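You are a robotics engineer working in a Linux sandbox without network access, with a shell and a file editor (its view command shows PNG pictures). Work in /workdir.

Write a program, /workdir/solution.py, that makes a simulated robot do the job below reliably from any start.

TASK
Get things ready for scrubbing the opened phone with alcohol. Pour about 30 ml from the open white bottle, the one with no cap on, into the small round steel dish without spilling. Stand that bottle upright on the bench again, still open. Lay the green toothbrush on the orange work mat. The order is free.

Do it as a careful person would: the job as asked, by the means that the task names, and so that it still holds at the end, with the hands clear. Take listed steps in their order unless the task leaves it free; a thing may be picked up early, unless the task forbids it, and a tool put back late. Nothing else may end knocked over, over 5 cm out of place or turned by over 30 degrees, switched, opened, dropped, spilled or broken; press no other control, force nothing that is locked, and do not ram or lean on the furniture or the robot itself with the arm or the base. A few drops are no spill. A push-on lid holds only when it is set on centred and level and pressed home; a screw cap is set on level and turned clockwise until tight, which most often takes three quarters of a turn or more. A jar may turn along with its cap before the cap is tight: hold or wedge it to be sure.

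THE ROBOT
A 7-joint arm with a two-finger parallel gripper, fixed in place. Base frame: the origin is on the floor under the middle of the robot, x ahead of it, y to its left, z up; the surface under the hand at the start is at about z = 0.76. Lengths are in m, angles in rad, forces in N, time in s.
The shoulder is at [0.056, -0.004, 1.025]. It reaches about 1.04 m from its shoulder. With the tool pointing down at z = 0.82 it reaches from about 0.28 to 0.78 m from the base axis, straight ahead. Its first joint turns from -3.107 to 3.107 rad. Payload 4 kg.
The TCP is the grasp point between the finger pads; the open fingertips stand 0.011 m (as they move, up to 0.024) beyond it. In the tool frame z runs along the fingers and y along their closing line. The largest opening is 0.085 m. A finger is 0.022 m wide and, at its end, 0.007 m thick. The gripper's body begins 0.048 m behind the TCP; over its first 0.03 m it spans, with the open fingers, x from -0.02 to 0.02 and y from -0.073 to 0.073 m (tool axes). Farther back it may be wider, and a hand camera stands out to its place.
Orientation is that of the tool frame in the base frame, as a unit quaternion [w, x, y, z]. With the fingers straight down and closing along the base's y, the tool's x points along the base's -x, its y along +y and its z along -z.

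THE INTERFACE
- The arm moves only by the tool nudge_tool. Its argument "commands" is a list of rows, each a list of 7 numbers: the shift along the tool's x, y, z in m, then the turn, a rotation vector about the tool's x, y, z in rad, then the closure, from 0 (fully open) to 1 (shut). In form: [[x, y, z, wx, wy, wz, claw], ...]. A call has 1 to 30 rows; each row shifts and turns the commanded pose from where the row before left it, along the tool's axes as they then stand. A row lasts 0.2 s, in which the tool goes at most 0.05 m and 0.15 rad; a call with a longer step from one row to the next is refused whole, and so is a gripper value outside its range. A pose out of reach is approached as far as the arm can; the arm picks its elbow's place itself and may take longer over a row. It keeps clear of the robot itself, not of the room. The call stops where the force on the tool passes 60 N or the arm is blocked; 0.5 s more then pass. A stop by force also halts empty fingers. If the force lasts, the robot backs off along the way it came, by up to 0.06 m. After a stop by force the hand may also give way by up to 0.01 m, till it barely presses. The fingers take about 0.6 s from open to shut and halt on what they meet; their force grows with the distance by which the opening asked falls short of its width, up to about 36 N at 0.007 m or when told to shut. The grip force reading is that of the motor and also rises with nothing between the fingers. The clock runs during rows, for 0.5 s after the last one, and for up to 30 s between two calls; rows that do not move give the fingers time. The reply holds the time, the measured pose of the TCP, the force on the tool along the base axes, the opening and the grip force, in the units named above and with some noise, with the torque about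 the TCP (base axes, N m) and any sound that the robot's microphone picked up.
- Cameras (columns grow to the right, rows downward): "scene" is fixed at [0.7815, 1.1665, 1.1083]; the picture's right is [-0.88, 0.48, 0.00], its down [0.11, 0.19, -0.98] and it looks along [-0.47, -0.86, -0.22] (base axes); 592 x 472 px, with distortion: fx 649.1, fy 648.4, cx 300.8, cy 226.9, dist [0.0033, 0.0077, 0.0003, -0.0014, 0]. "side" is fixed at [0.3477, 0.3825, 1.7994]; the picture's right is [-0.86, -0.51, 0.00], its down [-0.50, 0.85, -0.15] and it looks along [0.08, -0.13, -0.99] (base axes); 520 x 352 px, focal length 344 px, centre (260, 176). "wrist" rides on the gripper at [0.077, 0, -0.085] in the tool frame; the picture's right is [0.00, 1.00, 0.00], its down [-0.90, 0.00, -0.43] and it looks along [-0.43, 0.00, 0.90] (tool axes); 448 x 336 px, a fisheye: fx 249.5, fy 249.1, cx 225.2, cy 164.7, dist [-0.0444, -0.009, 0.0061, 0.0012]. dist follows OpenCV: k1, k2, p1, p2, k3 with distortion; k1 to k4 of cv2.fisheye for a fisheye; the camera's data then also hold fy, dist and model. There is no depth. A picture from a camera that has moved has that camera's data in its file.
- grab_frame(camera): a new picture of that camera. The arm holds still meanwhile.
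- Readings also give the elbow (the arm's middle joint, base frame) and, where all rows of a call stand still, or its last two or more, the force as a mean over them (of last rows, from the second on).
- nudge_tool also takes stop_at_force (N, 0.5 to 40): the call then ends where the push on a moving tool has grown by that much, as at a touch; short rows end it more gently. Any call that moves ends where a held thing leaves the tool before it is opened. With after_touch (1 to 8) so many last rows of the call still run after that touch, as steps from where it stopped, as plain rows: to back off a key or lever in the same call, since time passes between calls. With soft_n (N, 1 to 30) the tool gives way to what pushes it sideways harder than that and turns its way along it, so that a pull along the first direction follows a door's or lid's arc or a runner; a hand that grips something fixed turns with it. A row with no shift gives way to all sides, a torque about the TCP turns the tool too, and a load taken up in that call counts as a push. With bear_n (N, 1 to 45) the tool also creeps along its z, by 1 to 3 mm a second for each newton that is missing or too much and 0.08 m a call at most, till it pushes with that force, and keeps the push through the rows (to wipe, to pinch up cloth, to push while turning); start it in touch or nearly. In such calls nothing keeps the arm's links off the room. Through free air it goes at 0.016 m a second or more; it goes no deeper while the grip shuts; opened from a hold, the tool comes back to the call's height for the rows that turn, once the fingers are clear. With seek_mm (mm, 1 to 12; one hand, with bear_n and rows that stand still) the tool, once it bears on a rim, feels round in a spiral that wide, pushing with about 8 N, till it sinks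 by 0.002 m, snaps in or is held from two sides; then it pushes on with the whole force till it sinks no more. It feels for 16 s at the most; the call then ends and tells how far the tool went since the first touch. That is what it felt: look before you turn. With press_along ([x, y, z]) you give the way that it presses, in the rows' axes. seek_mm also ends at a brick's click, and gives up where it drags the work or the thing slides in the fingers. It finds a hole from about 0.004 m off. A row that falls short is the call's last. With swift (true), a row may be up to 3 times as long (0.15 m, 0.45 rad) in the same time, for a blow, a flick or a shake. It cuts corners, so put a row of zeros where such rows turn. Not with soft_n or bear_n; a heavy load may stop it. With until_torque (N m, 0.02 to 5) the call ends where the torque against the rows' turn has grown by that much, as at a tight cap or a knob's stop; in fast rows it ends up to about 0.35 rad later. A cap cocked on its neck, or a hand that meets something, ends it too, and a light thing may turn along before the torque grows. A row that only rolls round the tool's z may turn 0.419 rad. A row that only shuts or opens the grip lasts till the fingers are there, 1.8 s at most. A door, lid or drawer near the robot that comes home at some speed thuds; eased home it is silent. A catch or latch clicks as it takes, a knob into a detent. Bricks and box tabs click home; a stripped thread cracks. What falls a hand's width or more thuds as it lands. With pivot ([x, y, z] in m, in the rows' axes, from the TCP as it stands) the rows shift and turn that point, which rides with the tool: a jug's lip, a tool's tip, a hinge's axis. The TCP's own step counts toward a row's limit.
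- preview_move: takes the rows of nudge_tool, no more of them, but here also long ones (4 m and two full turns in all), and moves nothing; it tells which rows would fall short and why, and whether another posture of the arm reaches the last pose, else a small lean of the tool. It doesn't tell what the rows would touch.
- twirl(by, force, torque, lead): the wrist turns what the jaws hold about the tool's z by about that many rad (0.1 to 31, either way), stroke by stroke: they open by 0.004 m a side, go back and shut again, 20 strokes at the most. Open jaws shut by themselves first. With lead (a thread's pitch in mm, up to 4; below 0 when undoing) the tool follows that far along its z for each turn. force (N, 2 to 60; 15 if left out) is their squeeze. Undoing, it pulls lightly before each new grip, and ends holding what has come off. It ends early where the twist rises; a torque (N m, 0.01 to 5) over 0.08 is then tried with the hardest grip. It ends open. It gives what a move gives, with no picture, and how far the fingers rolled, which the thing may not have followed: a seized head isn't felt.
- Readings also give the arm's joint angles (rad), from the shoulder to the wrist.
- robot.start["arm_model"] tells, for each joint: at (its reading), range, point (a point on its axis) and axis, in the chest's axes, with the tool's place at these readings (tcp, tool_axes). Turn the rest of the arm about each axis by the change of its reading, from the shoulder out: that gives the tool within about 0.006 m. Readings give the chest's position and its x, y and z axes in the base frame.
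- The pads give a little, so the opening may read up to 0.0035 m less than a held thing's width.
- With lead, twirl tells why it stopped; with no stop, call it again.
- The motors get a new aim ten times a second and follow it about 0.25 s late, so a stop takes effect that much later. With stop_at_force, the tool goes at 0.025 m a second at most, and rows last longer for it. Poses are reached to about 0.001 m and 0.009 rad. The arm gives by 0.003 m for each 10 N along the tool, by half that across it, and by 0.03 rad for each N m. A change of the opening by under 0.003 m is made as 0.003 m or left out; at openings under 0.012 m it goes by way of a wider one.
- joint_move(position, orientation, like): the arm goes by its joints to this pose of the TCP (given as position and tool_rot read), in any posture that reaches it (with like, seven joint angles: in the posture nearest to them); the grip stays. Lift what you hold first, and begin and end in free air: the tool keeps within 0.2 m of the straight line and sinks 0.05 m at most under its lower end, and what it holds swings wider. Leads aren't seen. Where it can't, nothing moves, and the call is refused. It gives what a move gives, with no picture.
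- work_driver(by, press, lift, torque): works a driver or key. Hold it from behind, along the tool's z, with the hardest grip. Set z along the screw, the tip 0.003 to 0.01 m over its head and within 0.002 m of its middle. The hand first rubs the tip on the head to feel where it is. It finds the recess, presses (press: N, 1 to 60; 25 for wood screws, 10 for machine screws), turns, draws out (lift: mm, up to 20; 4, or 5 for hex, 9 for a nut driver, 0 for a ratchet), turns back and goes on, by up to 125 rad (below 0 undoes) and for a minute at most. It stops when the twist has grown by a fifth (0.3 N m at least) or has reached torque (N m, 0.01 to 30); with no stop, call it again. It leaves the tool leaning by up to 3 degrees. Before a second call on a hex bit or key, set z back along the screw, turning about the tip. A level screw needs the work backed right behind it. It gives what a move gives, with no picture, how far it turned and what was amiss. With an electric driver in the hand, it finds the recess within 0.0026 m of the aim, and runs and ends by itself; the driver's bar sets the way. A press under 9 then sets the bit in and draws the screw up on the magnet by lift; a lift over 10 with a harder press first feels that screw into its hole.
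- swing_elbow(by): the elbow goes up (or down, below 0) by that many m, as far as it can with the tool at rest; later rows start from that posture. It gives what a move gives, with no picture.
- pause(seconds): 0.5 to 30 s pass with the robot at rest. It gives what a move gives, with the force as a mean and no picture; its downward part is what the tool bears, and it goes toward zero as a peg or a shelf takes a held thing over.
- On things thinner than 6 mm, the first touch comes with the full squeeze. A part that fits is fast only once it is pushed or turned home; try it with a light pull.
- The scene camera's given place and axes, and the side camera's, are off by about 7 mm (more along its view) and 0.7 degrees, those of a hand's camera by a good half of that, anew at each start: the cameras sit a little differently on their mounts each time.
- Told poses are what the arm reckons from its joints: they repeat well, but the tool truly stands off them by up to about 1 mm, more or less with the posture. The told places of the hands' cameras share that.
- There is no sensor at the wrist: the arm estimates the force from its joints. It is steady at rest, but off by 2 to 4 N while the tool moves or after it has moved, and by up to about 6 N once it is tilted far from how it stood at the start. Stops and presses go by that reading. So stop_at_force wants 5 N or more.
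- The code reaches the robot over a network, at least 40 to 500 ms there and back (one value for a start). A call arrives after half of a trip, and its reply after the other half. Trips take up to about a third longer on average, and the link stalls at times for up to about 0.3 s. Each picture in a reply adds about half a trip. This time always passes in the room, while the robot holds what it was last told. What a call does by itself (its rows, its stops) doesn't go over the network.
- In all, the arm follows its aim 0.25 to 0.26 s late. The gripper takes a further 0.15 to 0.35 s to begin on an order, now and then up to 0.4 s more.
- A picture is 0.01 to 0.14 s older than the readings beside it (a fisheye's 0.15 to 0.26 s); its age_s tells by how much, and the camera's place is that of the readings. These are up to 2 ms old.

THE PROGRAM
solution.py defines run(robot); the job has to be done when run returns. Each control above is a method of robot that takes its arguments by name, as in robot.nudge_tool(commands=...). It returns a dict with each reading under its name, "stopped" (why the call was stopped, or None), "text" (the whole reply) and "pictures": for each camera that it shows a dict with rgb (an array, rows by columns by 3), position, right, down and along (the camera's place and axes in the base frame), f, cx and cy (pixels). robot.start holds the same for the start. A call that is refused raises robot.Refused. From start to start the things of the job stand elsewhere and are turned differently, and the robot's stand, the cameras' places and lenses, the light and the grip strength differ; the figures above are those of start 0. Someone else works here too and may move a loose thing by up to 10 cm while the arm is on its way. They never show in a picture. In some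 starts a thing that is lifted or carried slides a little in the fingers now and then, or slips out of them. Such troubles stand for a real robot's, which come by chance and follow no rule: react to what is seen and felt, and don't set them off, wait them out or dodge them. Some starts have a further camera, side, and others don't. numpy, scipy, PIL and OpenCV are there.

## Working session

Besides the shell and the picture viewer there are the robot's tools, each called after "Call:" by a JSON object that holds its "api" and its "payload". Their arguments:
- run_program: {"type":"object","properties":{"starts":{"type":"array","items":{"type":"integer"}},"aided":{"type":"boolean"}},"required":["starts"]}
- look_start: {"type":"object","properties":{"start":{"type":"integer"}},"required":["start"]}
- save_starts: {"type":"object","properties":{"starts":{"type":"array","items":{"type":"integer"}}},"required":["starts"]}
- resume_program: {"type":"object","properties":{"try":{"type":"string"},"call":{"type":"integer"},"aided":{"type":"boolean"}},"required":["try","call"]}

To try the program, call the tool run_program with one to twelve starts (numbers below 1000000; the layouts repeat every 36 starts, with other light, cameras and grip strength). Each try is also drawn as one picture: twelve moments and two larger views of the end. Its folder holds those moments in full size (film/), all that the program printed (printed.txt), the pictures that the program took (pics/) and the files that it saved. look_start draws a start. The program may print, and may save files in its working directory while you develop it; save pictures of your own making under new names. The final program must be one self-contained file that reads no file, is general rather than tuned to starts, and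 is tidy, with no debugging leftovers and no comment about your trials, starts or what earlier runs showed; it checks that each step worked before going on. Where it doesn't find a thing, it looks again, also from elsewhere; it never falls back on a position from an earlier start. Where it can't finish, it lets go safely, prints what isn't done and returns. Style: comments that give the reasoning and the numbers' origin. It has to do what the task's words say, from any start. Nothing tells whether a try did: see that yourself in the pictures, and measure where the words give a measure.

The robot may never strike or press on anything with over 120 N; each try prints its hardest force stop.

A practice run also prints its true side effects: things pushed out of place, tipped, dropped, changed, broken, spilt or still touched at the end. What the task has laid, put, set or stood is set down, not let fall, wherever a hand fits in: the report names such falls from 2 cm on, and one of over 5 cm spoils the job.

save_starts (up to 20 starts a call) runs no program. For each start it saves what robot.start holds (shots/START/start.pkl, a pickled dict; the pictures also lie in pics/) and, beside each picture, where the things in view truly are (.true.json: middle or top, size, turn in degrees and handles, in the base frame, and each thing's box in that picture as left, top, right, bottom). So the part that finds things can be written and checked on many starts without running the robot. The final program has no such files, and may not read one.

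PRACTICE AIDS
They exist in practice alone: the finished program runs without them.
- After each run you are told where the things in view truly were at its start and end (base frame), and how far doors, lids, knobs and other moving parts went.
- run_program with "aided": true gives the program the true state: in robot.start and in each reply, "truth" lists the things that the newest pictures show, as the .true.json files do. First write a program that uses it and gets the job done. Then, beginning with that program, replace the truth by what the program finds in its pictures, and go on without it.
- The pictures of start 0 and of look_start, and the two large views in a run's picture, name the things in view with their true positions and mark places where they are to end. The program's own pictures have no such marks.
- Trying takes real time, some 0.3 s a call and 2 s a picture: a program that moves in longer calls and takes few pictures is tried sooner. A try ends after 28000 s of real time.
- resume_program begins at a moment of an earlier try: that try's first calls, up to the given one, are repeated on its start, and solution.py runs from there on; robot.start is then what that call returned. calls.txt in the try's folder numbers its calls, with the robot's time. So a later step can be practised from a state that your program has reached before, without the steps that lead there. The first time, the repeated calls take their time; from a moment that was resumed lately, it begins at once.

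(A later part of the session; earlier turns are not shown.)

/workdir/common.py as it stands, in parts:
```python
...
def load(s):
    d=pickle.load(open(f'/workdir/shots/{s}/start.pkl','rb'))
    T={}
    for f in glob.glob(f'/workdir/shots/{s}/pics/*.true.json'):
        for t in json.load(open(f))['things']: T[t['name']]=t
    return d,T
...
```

```bash
cd /workdir; python3 - <<'E'
import pickle,cv2,numpy as np
rows=[]
for s in [1,2,3,6,8,13,15,17,22,26,28,38]:
    L=pickle.load(open(f'runs/006_start{s}/log.pkl','rb'))
    G=[r['pictures']['wrist']['rgb'][...,::-1] for t,r in L if t=='grab']
    ims=[]
    for g in (G[-3],G[-1]):
        im=(255*(g[40:300,110:340]/255.)**0.6).astype(np.uint8); im=cv2.resize(im,None,fx=1.3,fy=1.3); cv2.putText(im,str(s),(5,22),0,.7,(0,255,255),2); ims.append(im)
    rows.append(np.hstack(ims))
    M=[r for t,r in L if 'finger_gap' in r]
    print(s,[(r['finger_gap'],r['grip_force']) for r in M[-2:]],M[-1]['joint angles'],[ (t['centre'],t['tilt']) for t in L[-1][1]['truth'] if 'refill' in t['name']])
cv2.imwrite('v/a.png',np.vstack([np.hstack(rows[i:i+3]) for i in range(0,12,3)]))
E
```

```text
1 [(0.0528, 36.1), (0.0528, 36.0)] [0.332, 0.812, -0.506, 1.911, -0.349, -0.405, 0.679] [([0.555, 0.441, 0.867], 0)]
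2 [(0.0521, 28.5), (0.0521, 27.7)] [0.834, 0.703, 0.51, 2.176, -2.559, 0.686, 2.545] [([0.569, 0.303, 0.867], 0)]
3 [(0.0536, 35.0), (0.0536, 35.9)] [0.96, 0.766, 0.62, 2.061, -2.429, 0.674, 2.342] [([0.58, 0.352, 0.867], 0)]
6 [(0.0532, 35.5), (0.0532, 35.6)] [0.157, 0.853, -0.438, 1.74, -0.405, -0.297, 0.719] [([0.691, 0.332, 0.867], 0)]
8 [(0.0529, 31.9), (0.0529, 31.6)] [0.688, 0.82, -0.093, 1.688, 0.284, -0.232, -0.133] [([0.569, 0.519, 0.867], 1)]
13 [(0.0537, 42.3), (0.0537, 42.3)] [1.183, 0.742, 0.59, 2.128, -2.496, 0.7, 2.435] [([0.469, 0.45, 0.867], 0)]
15 [(0.0533, 28.4), (0.0533, 27.9)] [0.574, 0.763, 0.332, 1.894, -2.498, 0.471, 2.482] [([0.68, 0.266, 0.867], 0)]
17 [(0.0534, 23.0), (0.0534, 23.6)] [0.442, 0.911, -0.171, 1.48, 0.166, -0.11, 0.026] [([0.711, 0.433, 0.867], 0)]
22 [(0.0536, 19.0), (0.0533, 18.9)] [0.183, 0.894, -0.354, 1.592, -0.4, -0.195, 0.688] [([0.739, 0.322, 0.843], 0)]
26 [(0.0528, 27.8), (0.0528, 28.4)] [-0.059, 0.935, -0.846, 1.948, -0.628, -0.562, 1.134] [([0.615, 0.339, 0.866], 0)]
28 [(0.0533, 29.6), (0.0533, 28.8)] [0.546, 0.876, -0.175, 1.566, 0.199, -0.155, -0.005] [([0.64, 0.489, 0.867], 1)]
38 [(0.0519, 25.6), (0.0519, 25.0)] [0.846, 0.707, 0.532, 2.176, -2.536, 0.696, 2.525] [([0.57, 0.302, 0.867], 0)]
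```

View /workdir/v/a.png

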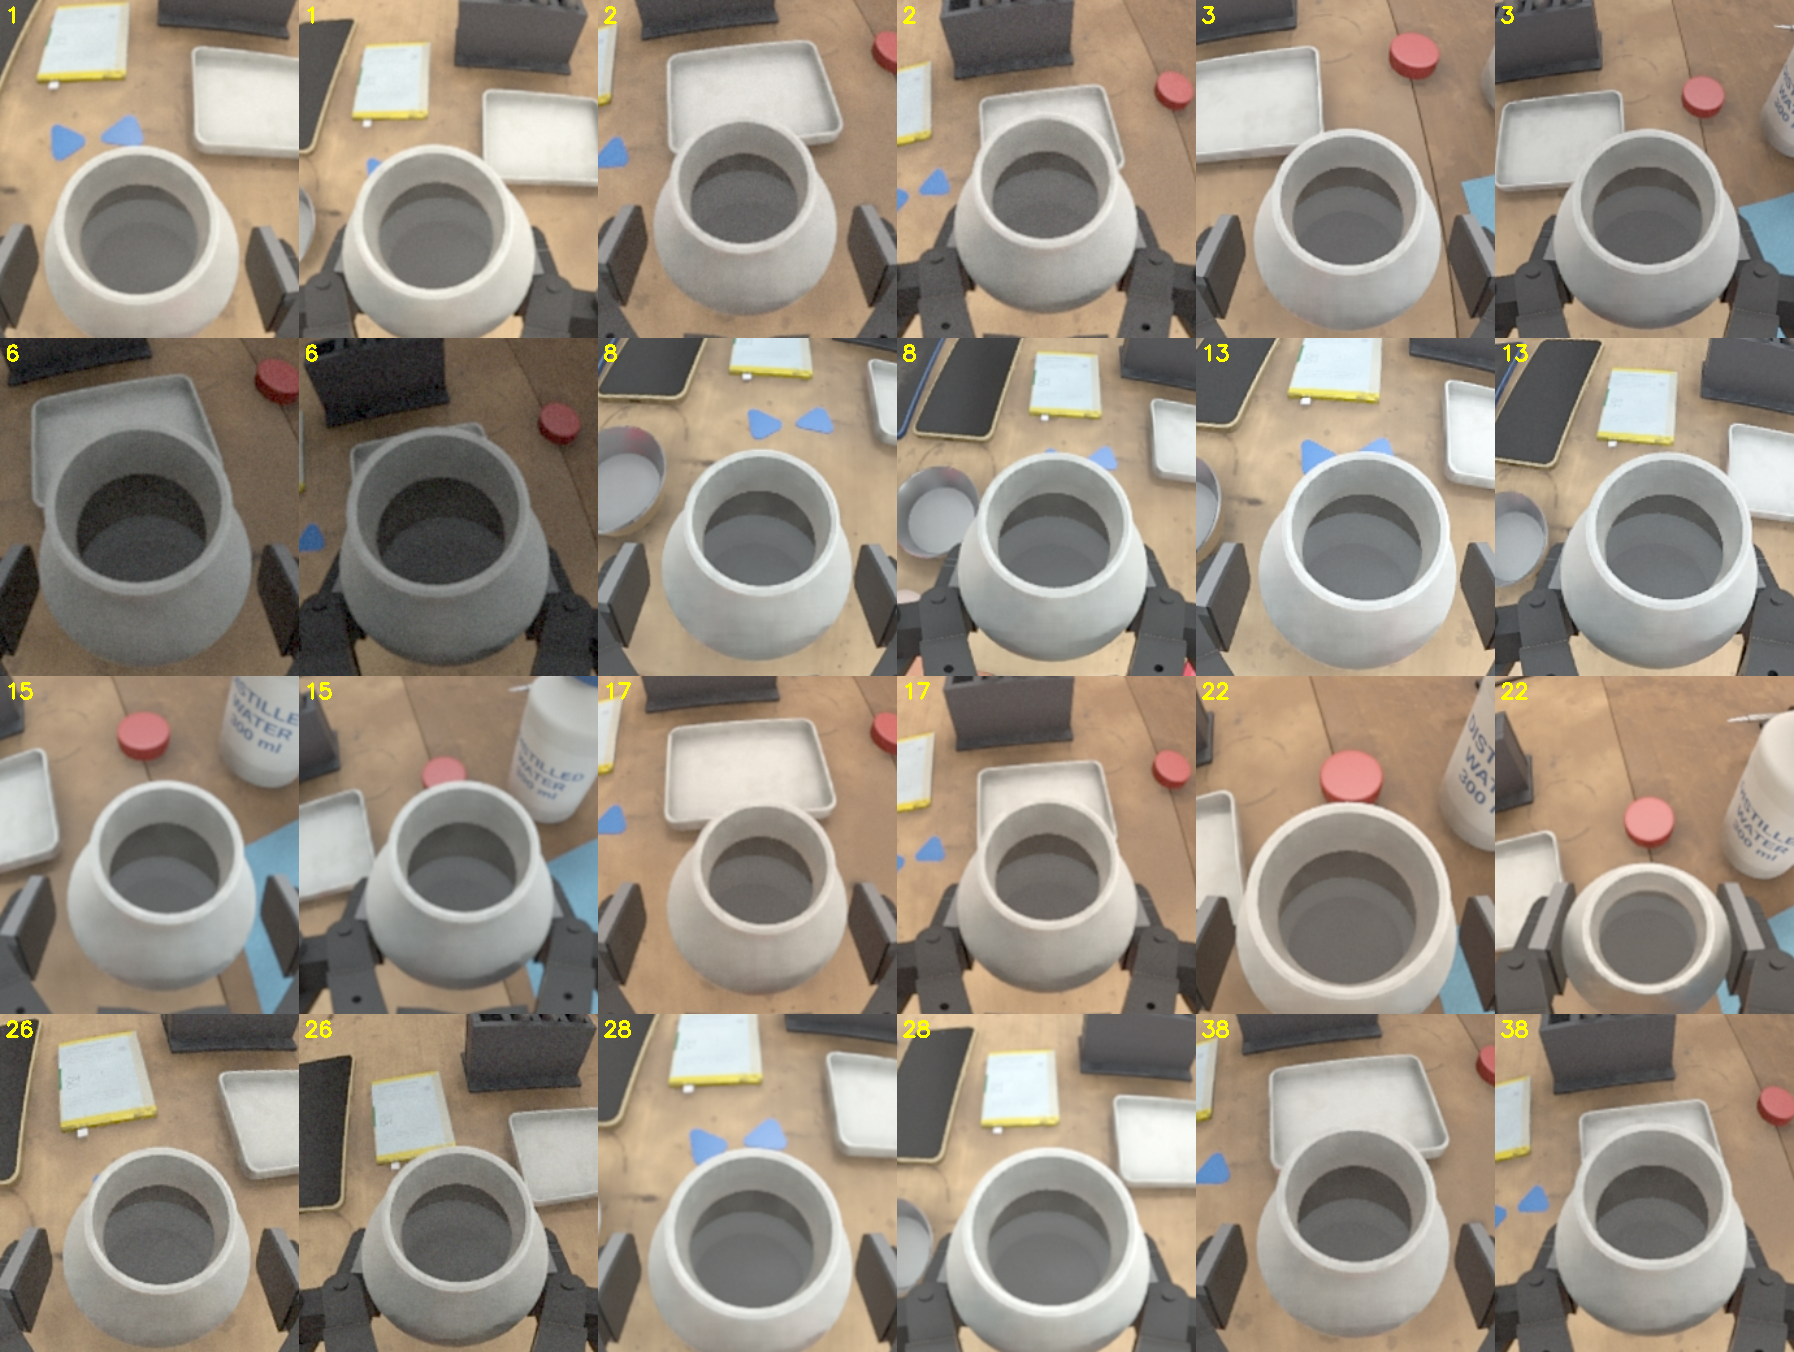

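```bash
mkdir -p /workdir/src; cd /workdir; cat > src/10_camera.py <<'E'
# ---------------------------------------------------------------- cameras

class View:
    """A picture with its camera. `mount` is the camera's error on its mount:
    a shift (m) and a turn (rad), both along the camera's own axes."""

    def __init__(self, pic, mount=None):
        self.pic = pic
        self.rgb = np.asarray(pic["rgb"])
        mount = np.zeros(6) if mount is None else mount
        axes = Rot.from_matrix(np.array([pic["right"], pic["down"], pic["along"]], float).T).as_matrix()
        self.at = np.asarray(pic["position"], float) + axes @ mount[:3]
        self.axes = axes @ turn(mount[3:])
        self.focal = np.array([pic["f"], pic.get("fy", pic["f"])])
        self.centre = np.array([pic["cx"], pic["cy"]])
        self.fisheye = pic.get("model") == "fisheye"
        self.dist = np.asarray(pic.get("dist", np.zeros(5)), float)

    def _bend(self, angle):
        k, a2 = self.dist, angle * angle
        return 1 + a2 * (k[0] + a2 * (k[1] + a2 * (k[2] + a2 * k[3])))

    def project(self, points):
        """Pixels of points; those that the lens can't take in land far outside the picture."""
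        x, y, z = np.moveaxis((points - self.at) @ self.axes, -1, 0)
        r = np.hypot(x, y) + 1e-9
        angle = np.arctan2(r, z)
        if self.fisheye:
            scale = np.where(angle < 1.15, angle * self._bend(angle), 50.0) / r
        else:
            # The fixed cameras' tangential terms are worth under a pixel and are left out.
            t2 = np.tan(np.minimum(angle, 1.0)) ** 2
            scale = np.where(angle < 1.0, np.sqrt(t2) * (1 + t2 * (self.dist[0] + t2 * self.dist[1])), 50.0) / r
        return np.stack([x * scale, y * scale], -1) * self.focal + self.centre

    def rays(self, pixels):
        """Unit directions in the base frame of the hand camera's pixels."""
        xy = (pixels - self.centre) / self.focal
        bent = np.linalg.norm(xy, axis=-1) + 1e-9
        angle = bent
        for _ in range(6):
            angle = bent / self._bend(angle)
        return np.concatenate([xy * (np.sin(angle) / bent)[..., None], np.cos(angle)[..., None]], -1) @ self.axes.T

    def on_plane(self, pixels, z):
        rays = self.rays(pixels)
        return self.at + rays * ((z - self.at[2]) / rays[..., 2])[..., None]

    def shows(self, pixels):
        """Whether pixels lie in the picture and, for the hand camera, clear of the gripper
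        (the picture's lowest 42 %, but for the gap between open fingers) and of the dark corners."""
        h, w = self.rgb.shape[:2]
        x, y = pixels[..., 0], pixels[..., 1]
        inside = (x > 1) & (y > 1) & (x < w - 2) & (y < h - 2)
        if self.fisheye:
            inside &= (y < 0.55 * h) | ((np.abs(x - w / 2) < 0.12 * w) & (y < 0.85 * h))
            inside &= np.linalg.norm(pixels - self.centre, axis=-1) < 250
        return inside

    def sample(self, points, image=None):
        """The picture's values at points, and where they are valid."""
        pixels = self.project(points)
        return pick(self.rgb if image is None else image, pixels), self.shows(pixels)


def pick(image, pixels):
    """Bilinear values of an image at any array of pixels."""
    flat = pixels.reshape(-1, 2).astype(np.float32)
    # remap wants a table with fewer than 32767 rows and columns.
    table = np.concatenate([flat, np.zeros((-len(flat) % 1024, 2), np.float32)]).reshape(-1, 1024, 2)
    values = cv2.remap(image, table, None, cv2.INTER_LINEAR, borderMode=cv2.BORDER_REPLICATE)
    return values.reshape(-1, *image.shape[2:])[:len(flat)].reshape(*pixels.shape[:-1], *image.shape[2:])


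class Grid:
    """A level raster over the bench: columns along `right`, rows across it."""

    def __init__(self, centre, size, step, right=(1.0, 0.0, 0.0)):
        self.step = step
        self.right = np.asarray(right, float)
        self.ahead = np.cross(UP, self.right)
        self.corner = flat(centre) - size[0] / 2 * self.right - size[1] / 2 * self.ahead
        self.shape = (int(size[1] / step), int(size[0] / step))

    def place(self, col, row, z=BENCH_Z):
        col, row = np.asarray(col, float)[..., None], np.asarray(row, float)[..., None]
        return self.corner + self.step * (col * self.right + row * self.ahead) + np.asarray(z)[..., None] * UP

    def cell(self, points):
        offset = (points - self.corner) / self.step
        return np.stack([offset @ self.right, offset @ self.ahead], -1)

    def points(self, z=BENCH_Z):
        rows, cols = np.indices(self.shape)
        return self.place(cols, rows, z)


def calibrate(pics, grid):
    """The hand camera's mount error: the one that makes the bench's marks fall on the same
    spots from all views. Returns it with the marks' median disagreement (m)."""
    mount, misfit = np.zeros(6), np.inf
    half = 12
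    # The first round searches 20 px (25 mm, three times the mount's usual error), the second refines.
    for reach in (20, 5):
        views = [View(pic, mount) for pic in pics]
        tops = []
        for view in views:
            top, valid = view.sample(grid.points(), view.rgb.astype(np.float32).mean(2))
            top = np.log(cv2.GaussianBlur(top, (0, 0), 0.9) + 12)
            tops.append((top, cv2.erode(valid.astype(np.uint8), np.ones((2 * half + 7,) * 2), borderValue=0)))
        pairs = []
        for i, j in itertools.combinations(range(len(views)), 2):
            both = tops[i][1] & tops[j][1]
            both[:half + reach] = both[-half - reach:] = both[:, :half + reach] = both[:, -half - reach:] = 0
            corners = cv2.goodFeaturesToTrack(tops[i][0], 120, 0.002, 12, mask=both, blockSize=9)
            found = []
            for x, y in np.zeros((0, 2), int) if corners is None else corners[:, 0].astype(int):
                r = half + reach
                match = cv2.matchTemplate(tops[j][0][y - r:y + r + 1, x - r:x + r + 1],
                                          tops[i][0][y - half:y + half + 1, x - half:x + half + 1], cv2.TM_CCOEFF_NORMED)
                _, best, _, (mx, my) = cv2.minMaxLoc(match)
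                if best > 0.75 and 0 < mx < 2 * reach and 0 < my < 2 * reach:
                    found.append([x, y, x - reach + mx + vertex(match[my, mx - 1:mx + 2]),
                                  y - reach + my + vertex(match[my - 1:my + 2, mx])])
            if found:
                found = np.array(found)
                pairs.append((i, j, views[i].project(grid.place(*found.T[:2])), views[j].project(grid.place(*found.T[2:]))))
        if sum(len(pair[2]) for pair in pairs) < 50:
            return mount, np.inf

        def gaps(m):
            tried = [View(pic, m) for pic in pics]
            return np.concatenate([(tried[i].on_plane(a, BENCH_Z) - tried[j].on_plane(b, BENCH_Z))[:, :2].ravel()
                                   for i, j, a, b in pairs])

        # Marks on things that stand proud of the bench are outliers, hence the robust loss.
        for scale in (0.002, 0.0005):
            mount = least_squares(gaps, mount, loss="cauchy", f_scale=scale, x_scale=0.005).x
        misfit = np.median(np.abs(gaps(mount)))
    return mount, misfit
E
cat > src/00_head.py <<'E'
import itertools

import cv2
import numpy as np
from scipy import ndimage
from scipy.optimize import least_squares
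from scipy.spatial import cKDTree
from scipy.spatial.transform import Rotation as Rot

UP = np.array([0.0, 0.0, 1.0])
BENCH_Z = 0.76


def unit(v):
    return v / np.linalg.norm(v, axis=-1, keepdims=True)


def flat(v):
    return np.array([v[0], v[1], 0.0])


def turn(rotvec):
    return Rot.from_rotvec(rotvec).as_matrix()


def vertex(three):
    """Offset of the peak of the parabola through three samples from the middle one."""
    bend = three[0] - 2 * three[1] + three[2]
    return float(np.clip(0.5 * (three[0] - three[2]) / bend, -1, 1)) if bend < 0 else 0.0
E
cat > dev.py <<'E'
import glob,pickle,json,time,sys
for f in sorted(glob.glob('/workdir/src/*.py')): exec(compile(open(f).read(),f,'exec'))
np.set_printoptions(precision=4,suppress=True,linewidth=170)
def runlog(name):
    return pickle.load(open(glob.glob(f'/workdir/runs/{name}')[0]+'/log.pkl','rb'))
def truths(r): return {t['name']:t for t in r['truth']}
def bframe(T):
    a=np.radians(T['repair bench']['yaw']); o=np.array([*T['repair bench']['top'][:2],0])
    return o,np.array([np.cos(a),np.sin(a),0]),np.array([-np.sin(a),np.cos(a),0])
def tile(ims,cols,out='/workdir/v/a.png'):
    H=max(i.shape[0] for i in ims);W=max(i.shape[1] for i in ims)
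    ims=[i if i.ndim==3 else np.dstack([i]*3) for i in ims]
    ims=[cv2.copyMakeBorder(np.clip(i,0,255).astype(np.uint8),0,H-i.shape[0],0,W-i.shape[1],0) for i in ims]
    while len(ims)%cols: ims.append(np.zeros_like(ims[0]))
    cv2.imwrite(out,np.vstack([np.hstack(ims[i:i+cols]) for i in range(0,len(ims),cols)])[...,::-1])
S6=[1,2,3,6,8,13,15,17,22,26,28,38]
E
cat > t_cal.py <<'E'
from dev import *
M={}
ims=[]
for s in S6:
    L=runlog(f'006_start{s}');T=truths(L[0][1]);o,u,v=bframe(T)
    pics=[r['pictures']['wrist'] for t,r in L if t=='grab']
    g=Grid(o-0.05*u-0.15*v,(0.75,0.55),0.00125,u)
    t=time.time();m,e=calibrate(pics[:8],g);m2,e2=calibrate(pics[:5],g)
    print(s,m[:3]*1000,np.degrees(m[3:]),round(e*1000,2),(m2-m)[:3]*1000,round(time.time()-t,1)); M[s]=m
    B=np.array(T['alcohol refill bottle']['centre'])
    w=View(pics[10],m);im=cv2.resize(w.rgb,None,fx=2,fy=2)
    a=np.linspace(0,6.283,60)
    for r,z in((.014,.875),(.027,.835)):
        p=w.project(np.c_[B[0]+r*np.cos(a),B[1]+r*np.sin(a),a*0+z])
        for x,y in p*2+.5: cv2.circle(im,(int(x),int(y)),1,(255,0,0),-1)
    ims.append(im[160:600,220:680])
pickle.dump(M,open('mounts.pkl','wb'))
tile(ims,4)
E
python3 t_cal.py
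```

```text
1 [-3.2824 -4.0835  0.8571] [-0.017   0.487  -0.5221] 1.36 [-7.4713 -1.3253  0.3689] 3.6
2 [-1.7071  4.6986 -5.6832] [-0.4182 -0.1423 -0.0552] 1.3 [-6.7762 -0.9616  1.0839] 3.8
3 [-0.4262 -0.7309 -4.0167] [-0.4695  0.1598  0.0014] 1.25 [-5.9216 -0.9381  1.8864] 3.6
6 [3.6743 1.7411 3.5478] [-0.559  -0.6977  0.2903] 1.36 [-0.6509 -3.0247  2.1678] 3.7
8 [-8.2757  5.2577 -2.9709] [-0.3352  0.131  -0.3049] 1.36 [-8.0808 -3.8166  0.4622] 3.6
13 [-6.2819  3.8895  0.8714] [-0.7632 -0.1099 -0.0999] 1.21 [-3.1062 -1.1162  0.8284] 4.1
15 [-4.9382  7.2724 -3.7045] [-0.4346 -0.2828  0.2512] 1.21 [-11.2733   1.7099  -0.0669] 4.6
17 [-4.3156  1.1605 -4.5141] [-0.5076  0.5242  0.0941] 1.28 [-7.4022 -3.7399  1.093 ] 3.9
22 [-1.3813  0.458   8.3271] [-0.1224  0.0654 -0.1602] 1.05 [-5.2927 -0.0422  0.7401] 3.8
26 [-0.2847 -0.6128 -3.6167] [-0.2324 -0.3821 -0.2225] 1.29 [ 0.2265 -1.7924  1.185 ] 4.2
28 [-0.1958 -2.9443  2.3904] [-0.4051  0.0772 -0.0746] 1.21 [ 1.0766 -0.1524 -0.5664] 3.8
38 [-4.0226  1.9555 -1.51  ] [-0.1321 -0.2749 -0.1205] 1.14 [-3.3022  0.3617  0.6052] 3.7
```

View /workdir/v/a.png

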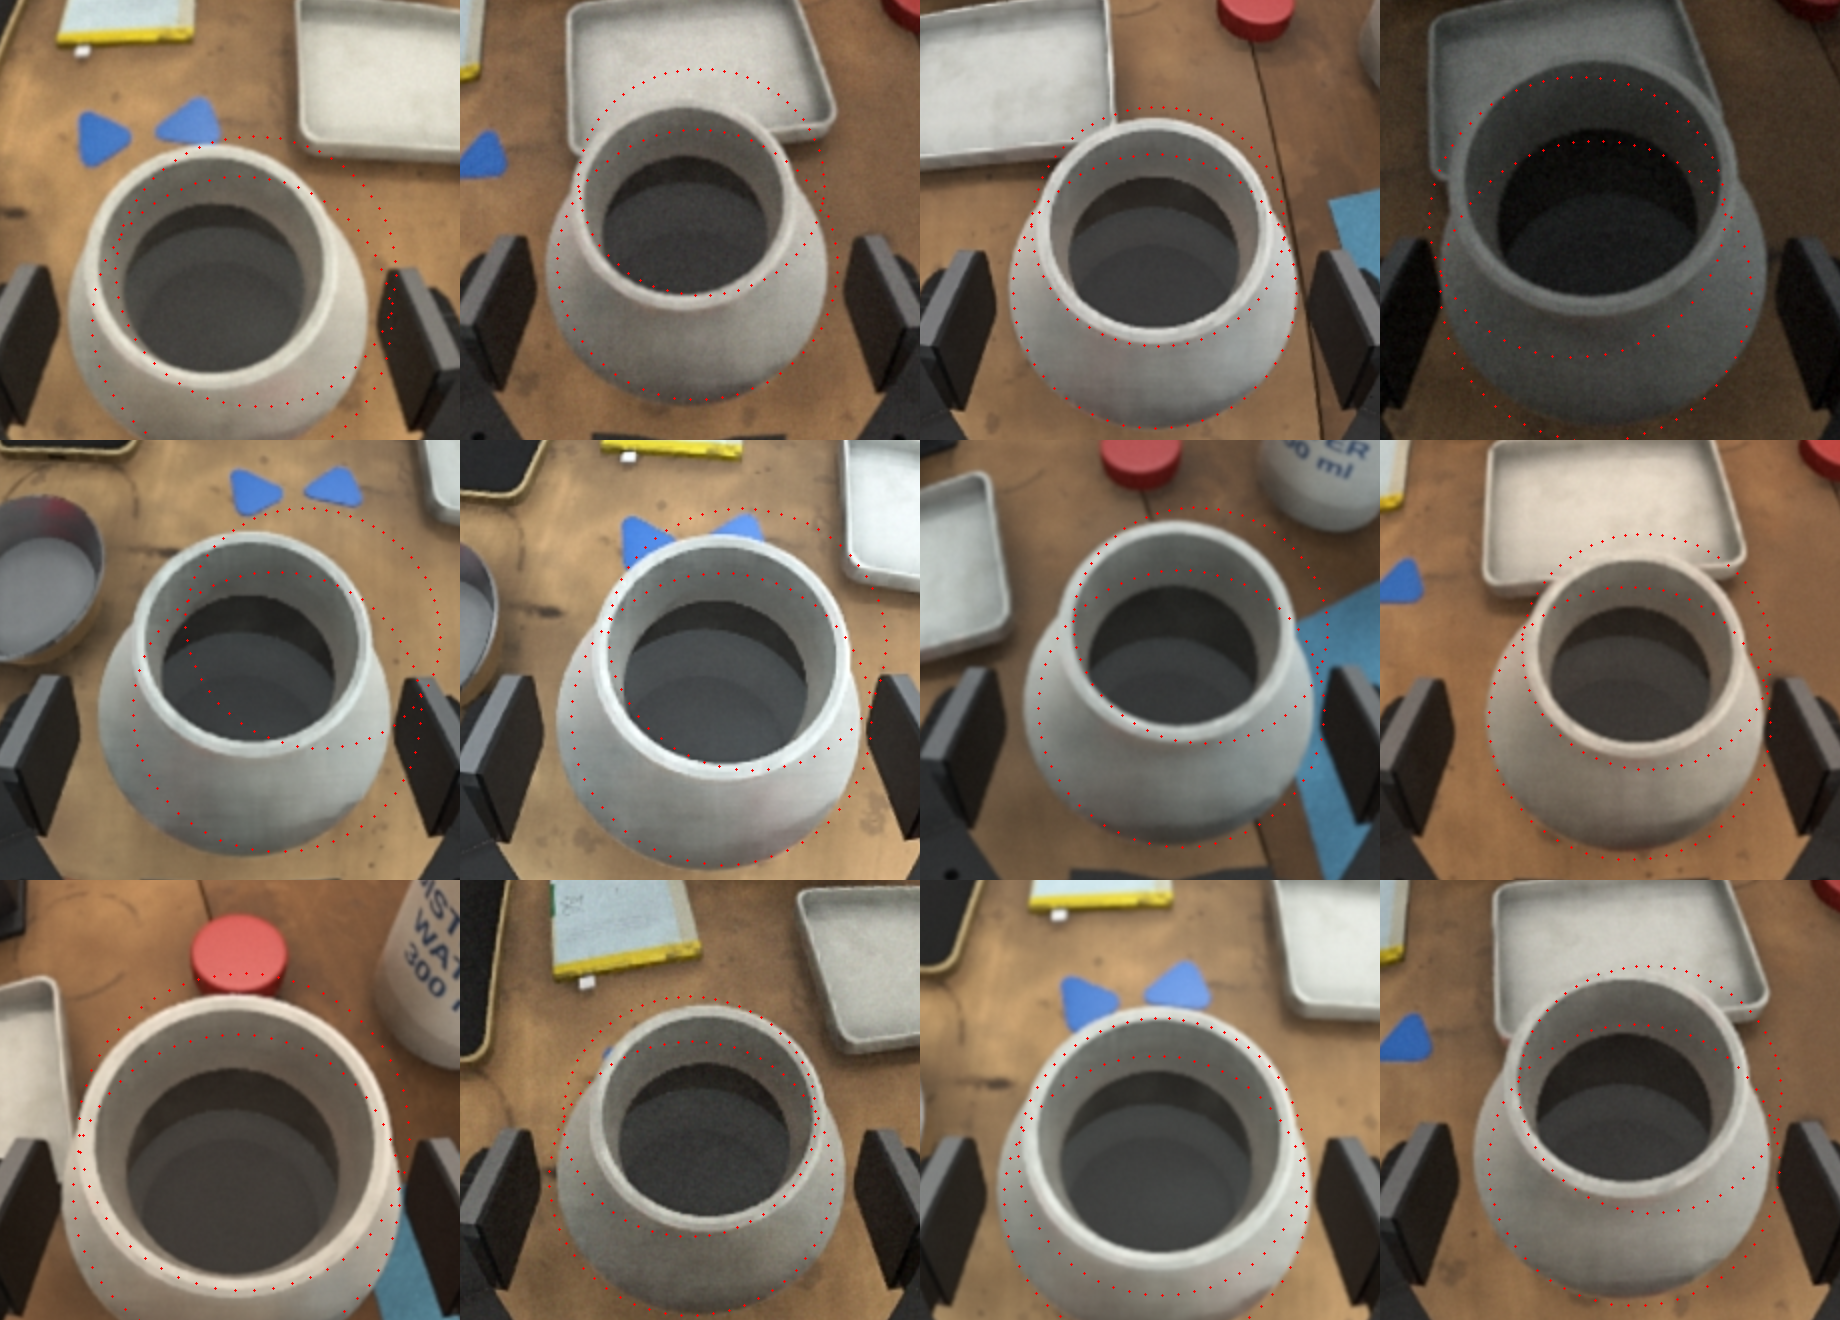

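```bash
cd /workdir; cat > t_cal2.py <<'E'
from dev import *
import inspect
src=open('src/10_camera.py').read().replace("    return mount, misfit","    return mount, misfit, pairs")
exec(src)
for s in (1,8,22):
    L=runlog(f'006_start{s}');T=truths(L[0][1]);o,u,v=bframe(T)
    pics=[r['pictures']['wrist'] for t,r in L if t=='grab'][:8]
    print([p['age_s'] for p in pics])
    g=Grid(o-0.05*u-0.15*v,(0.75,0.55),0.00125,u)
    m,e,pairs=calibrate(pics,g)
    def gaps(x,mode):
        P=[dict(p) for p in pics]; m=x[:6]; ms=[m]*8
        if mode=='lens':
            for p in P: p['f']+=x[6]*100;p['fy']+=x[7]*100;p['cx']+=x[8]*100;p['cy']+=x[9]*100;p['dist']=p['dist']+[x[10],0,0,0]
        if mode=='each': ms=[m+x[6+6*i:12+6*i] for i in range(8)]
        V=[View(p,mm) for p,mm in zip(P,ms)]
        r=np.concatenate([(V[i].on_plane(a,.76)-V[j].on_plane(b,.76))[:,:2].ravel() for i,j,a,b in pairs])
        return np.r_[r,x[6:]*0.3] if mode=='each' else r
    for mode,n in(('lens',5),('each',48)):
        x=least_squares(gaps,np.r_[m,np.zeros(n)],args=(mode,),loss='cauchy',f_scale=.0005,x_scale=.005).x
        print(s,mode,np.median(np.abs(gaps(x,mode)))*1000,x[:6]*1000); print(x[6:]*100 if mode=='lens' else (x[6:].reshape(-1,6)*1000).round(1))
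E
python3 t_cal2.py
```

```text
[0.169, 0.164, 0.169, 0.17, 0.159, 0.157, 0.179, 0.161]
1 lens 1.2341085753233005 [ -3.6973  -3.4953 -14.5617  -3.0104  11.5186  -9.6173]
[10.0891  9.4078  0.4623  1.1946 -2.5644]
1 each 0.0003627710072895418 [-74.2606 117.8403 335.5377  -7.3687   0.848   -2.9592]
[[  -0.3 -204.1   72.5    0.    -0.    -0. ]
 [ -77.1 -141.4   46.3    0.    -0.    -0. ]
 [ -93.8    8.5    0.2   -0.     0.    -0. ]
 [  77.9   40.    -4.2    0.    -0.     0. ]
 [ 131.   -94.2   18.6   -0.    -0.    -0. ]
 [  74.8    0.3    0.7   -0.    -0.     0. ]
 [ -14.3   83.4    9.2   -0.    -0.     0. ]
 [   0.5   -0.8   -1.6    0.     0.     0. ]]
[0.201, 0.218, 0.22, 0.213, 0.213, 0.202, 0.195, 0.201]
8 lens 1.3511499945194072 [ -8.8361   6.2501 -10.8144   4.0831 -18.1863  -7.7244]
[ 4.7556  5.5204 -4.9726 -1.6034 -1.4602]
8 each 0.0003370998623575261 [-86.3998 102.6052 339.0384  -8.0597  -8.8755 -20.6461]
[[  -0.4 -205.1   67.6    0.     0.    -0. ]
 [ -73.5 -143.4   45.5   -0.     0.    -0. ]
 [ -89.2    6.1   -0.3   -0.    -0.     0. ]
 [  82.5   40.6   -5.3    0.    -0.    -0. ]
 [ 132.6  -94.5   17.3   -0.     0.    -0. ]
 [  91.3    0.1    5.    -0.    -0.     0. ]
 [  -0.2   81.9   16.2   -0.    -0.     0. ]
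 [   0.6   -0.7   -0.1    0.     0.     0. ]]
[0.172, 0.172, 0.181, 0.159, 0.172, 0.156, 0.156, 0.172]
22 lens 1.0020608548609033 [-1.935  -0.111   5.3906 -6.6308 -4.7743 -3.899 ]
[ 2.4561  1.7065 -1.7597  0.5457 -0.8298]
22 each 0.0004007086242818758 [-72.0415 106.5001 341.5159 -16.2838  -5.8837  36.8672]
[[   0.1 -215.1   66.1   -0.    -0.    -0. ]
 [ -75.3 -150.2   43.4    0.     0.    -0. ]
 [ -90.7   -0.1   -1.6    0.    -0.     0. ]
 [  83.5   31.3   -6.3    0.    -0.     0. ]
 [ 130.  -101.7   14.2   -0.     0.    -0. ]
 [  89.5    0.4    1.7   -0.     0.     0. ]
 [  -0.5   84.1   10.    -0.    -0.     0. ]
 [   0.4   -9.5   -0.2    0.     0.    -0. ]]
```

```bash
cd /workdir; cat > t_cal2.py <<'E'
from dev import *
src=open('src/10_camera.py').read().replace("    return mount, misfit","    return mount, misfit, pairs")
exec(src)
def tri(va,vb,a,b):
    ra,rb=va.rays(a),vb.rays(b);n=np.cross(ra,rb);nn=np.linalg.norm(n,axis=1);d=vb.at-va.at
    t=np.einsum('ij,ij->i',np.cross(d,rb),n)/nn**2
    return n@d/nn, va.at+ra*t[:,None]
ims=[]
for s in (1,8,22):
    L=runlog(f'006_start{s}');T=truths(L[0][1]);o,u,v=bframe(T)
    pics=[r['pictures']['wrist'] for t,r in L if t=='grab'][:8]
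    g=Grid(o-0.05*u-0.15*v,(0.75,0.55),0.00125,u)
    m,e,pairs=calibrate(pics,g)
    def res(x,full=False):
        V=[View(p,x[:6]) for p in pics]
        R=[tri(V[i],V[j],a,b) for i,j,a,b in pairs]
        if full: return R
        return np.concatenate([r[0] for r in R])
    x=least_squares(res,m,loss='cauchy',f_scale=.0004,x_scale=.005).x
    print(s,m*1000,x*1000,np.median(np.abs(res(x)))*1000)
    R=res(x,True)
    print(' '.join(f'{i}{j}:{len(a)},{np.median(r[0])*1000:.1f},z{(np.percentile(r[1][:,2],25)-.76)*1000:.1f}' for (i,j,a,b),r in zip(pairs,R)))
    z=np.concatenate([r[1][:,2] for r in R]); print(np.histogram((z-.76)*1000,np.arange(-10,20))[0])
E
python3 t_cal2.py
```

```text
1 [-3.2824 -4.0835  0.8571 -0.2961  8.5004 -9.1125] [ -3.9766  -5.9453  -2.8842  -0.8629  12.3997 -10.1985] 0.9665742488374419
01:92,0.6,z2.4 02:64,-1.3,z-2.1 03:64,-0.6,z-1.3 04:82,0.5,z2.1 05:112,-0.1,z16.9 06:67,-0.3,z-1.3 07:90,-0.1,z2.5 12:73,-1.3,z3.9 13:67,-0.2,z2.1 14:64,1.3,z2.7 15:78,0.6,z3.4 16:69,0.9,z1.9 17:85,0.6,z4.4 23:57,-1.6,z1.1 24:53,-0.0,z0.3 25:68,-0.1,z1.3 26:69,-0.3,z-2.6 27:69,-0.6,z-1.4 34:80,-0.5,z-3.1 35:78,0.3,z-2.8 36:81,-1.5,z-3.4 37:79,-1.4,z1.8 45:77,1.5,z-4.0 46:64,0.0,z-1.7 47:75,0.4,z1.7 56:69,0.2,z2.5 57:81,-0.1,z9.6 67:85,0.1,z-0.6
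[ 10  26  20  31  29  39  47  71  84  93  92 112 149 126 113 122 106  95  91  65  68  70  45  43  46  28  32  26  19]
8 [-8.2757  5.2577 -2.9709 -5.8511  2.2868 -5.3216] [-10.4168   2.8281  -3.1404 -10.8832   4.9848  -7.3226] 1.051058643671907
01:90,0.9,z-6.6 02:71,-0.5,z-9.5 03:66,-1.1,z-6.8 04:83,0.1,z-2.0 05:110,0.1,z10.1 06:55,-1.6,z-11.2 07:93,-1.2,z-19.4 12:70,0.1,z-4.3 13:60,0.5,z-1.8 14:62,1.5,z-3.6 15:82,0.5,z-7.4 16:76,0.1,z-2.8 17:74,-0.0,z0.3 23:65,0.6,z-1.6 24:56,1.2,z-4.6 25:71,-0.0,z-6.0 26:78,0.9,z-1.5 27:78,1.4,z-2.8 34:83,-1.3,z-8.3 35:83,-1.0,z-3.8 36:87,0.3,z-11.0 37:85,0.7,z-4.8 45:80,0.8,z-5.7 46:53,-0.6,z-11.3 47:74,0.6,z-9.7 56:74,-2.2,z-8.5 57:91,-1.7,z-13.1 67:81,0.5,z-2.0
[ 57  69  79  79  98 100 104  99 124  93 115 117  80  84  90  65  62  60  38  25  35  22  15  16  19   8   9   9   5]
22 [-1.3813  0.458   8.3271 -2.1371  1.1411 -2.7955] [-1.07   -0.1271  6.5246 -1.2689  1.9058 -3.0819] 0.5567327651453263
01:89,0.1,z1.0 02:67,-0.3,z-1.0 03:71,-0.1,z-1.2 04:78,0.2,z1.0 05:114,-0.1,z1.0 06:65,-0.2,z-1.4 07:91,-0.5,z-2.3 12:65,-0.0,z0.4 13:54,0.2,z0.4 14:56,0.6,z0.9 15:86,0.3,z0.2 16:82,0.2,z-0.3 17:77,0.1,z2.9 23:54,-0.0,z1.4 24:55,0.2,z0.4 25:71,0.4,z0.3 26:71,0.0,z0.1 27:66,0.1,z1.2 34:80,-0.4,z-1.9 35:90,-0.1,z-1.1 36:92,-0.1,z-1.5 37:84,-0.1,z0.5 45:82,0.5,z-1.5 46:65,-0.1,z-2.1 47:68,0.3,z-2.0 56:75,0.1,z-0.3 57:93,-0.1,z0.5 67:88,0.2,z-0.0
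[  5   6  11  13  27  37  61  92 145 151 138 148 111 111 120 117 127 111 104  79  53  52  44  41  28  18  19  21  12]
```

```bash
cd /workdir; cat > t_geo.py <<'E'
from dev import *
ims=[]
for s in (22,13,28):
    L=runlog(f'006_start{s}')
    pics=[r['pictures']['wrist'] for t,r in L if t=='grab']
    w=View(pics[11]);ah=unit(flat(w.axes[:,2]))
    g=Grid(w.at+0.35*ah,(1.2,1.2),0.002,np.cross(ah,UP))
    im=w.sample(g.points(w.at[2]-1))[0][::-1]
    ims.append(255*(im/255.)**0.55)
import pickle
for s in (1,3,9):
    d=pickle.load(open(f'shots/{s}/start.pkl','rb'));T={t['name']:t for t in json.load(open(f'shots/{s}/pics/000_scene.true.json'))['things']}
    B=np.array(T['alcohol refill bottle']['centre']);w=View(d['pictures']['scene'])
    r=unit(np.cross(B-w.at,UP));X,Z=np.meshgrid(np.arange(-.075,.075,.00025),np.arange(.075,-.075,-.00025))
    im=w.sample(B+X[...,None]*r+Z[...,None]*UP)[0].copy()
    ims.append(im)
tile(ims,3)
E
python3 t_geo.py
```

```text
(no output)
```

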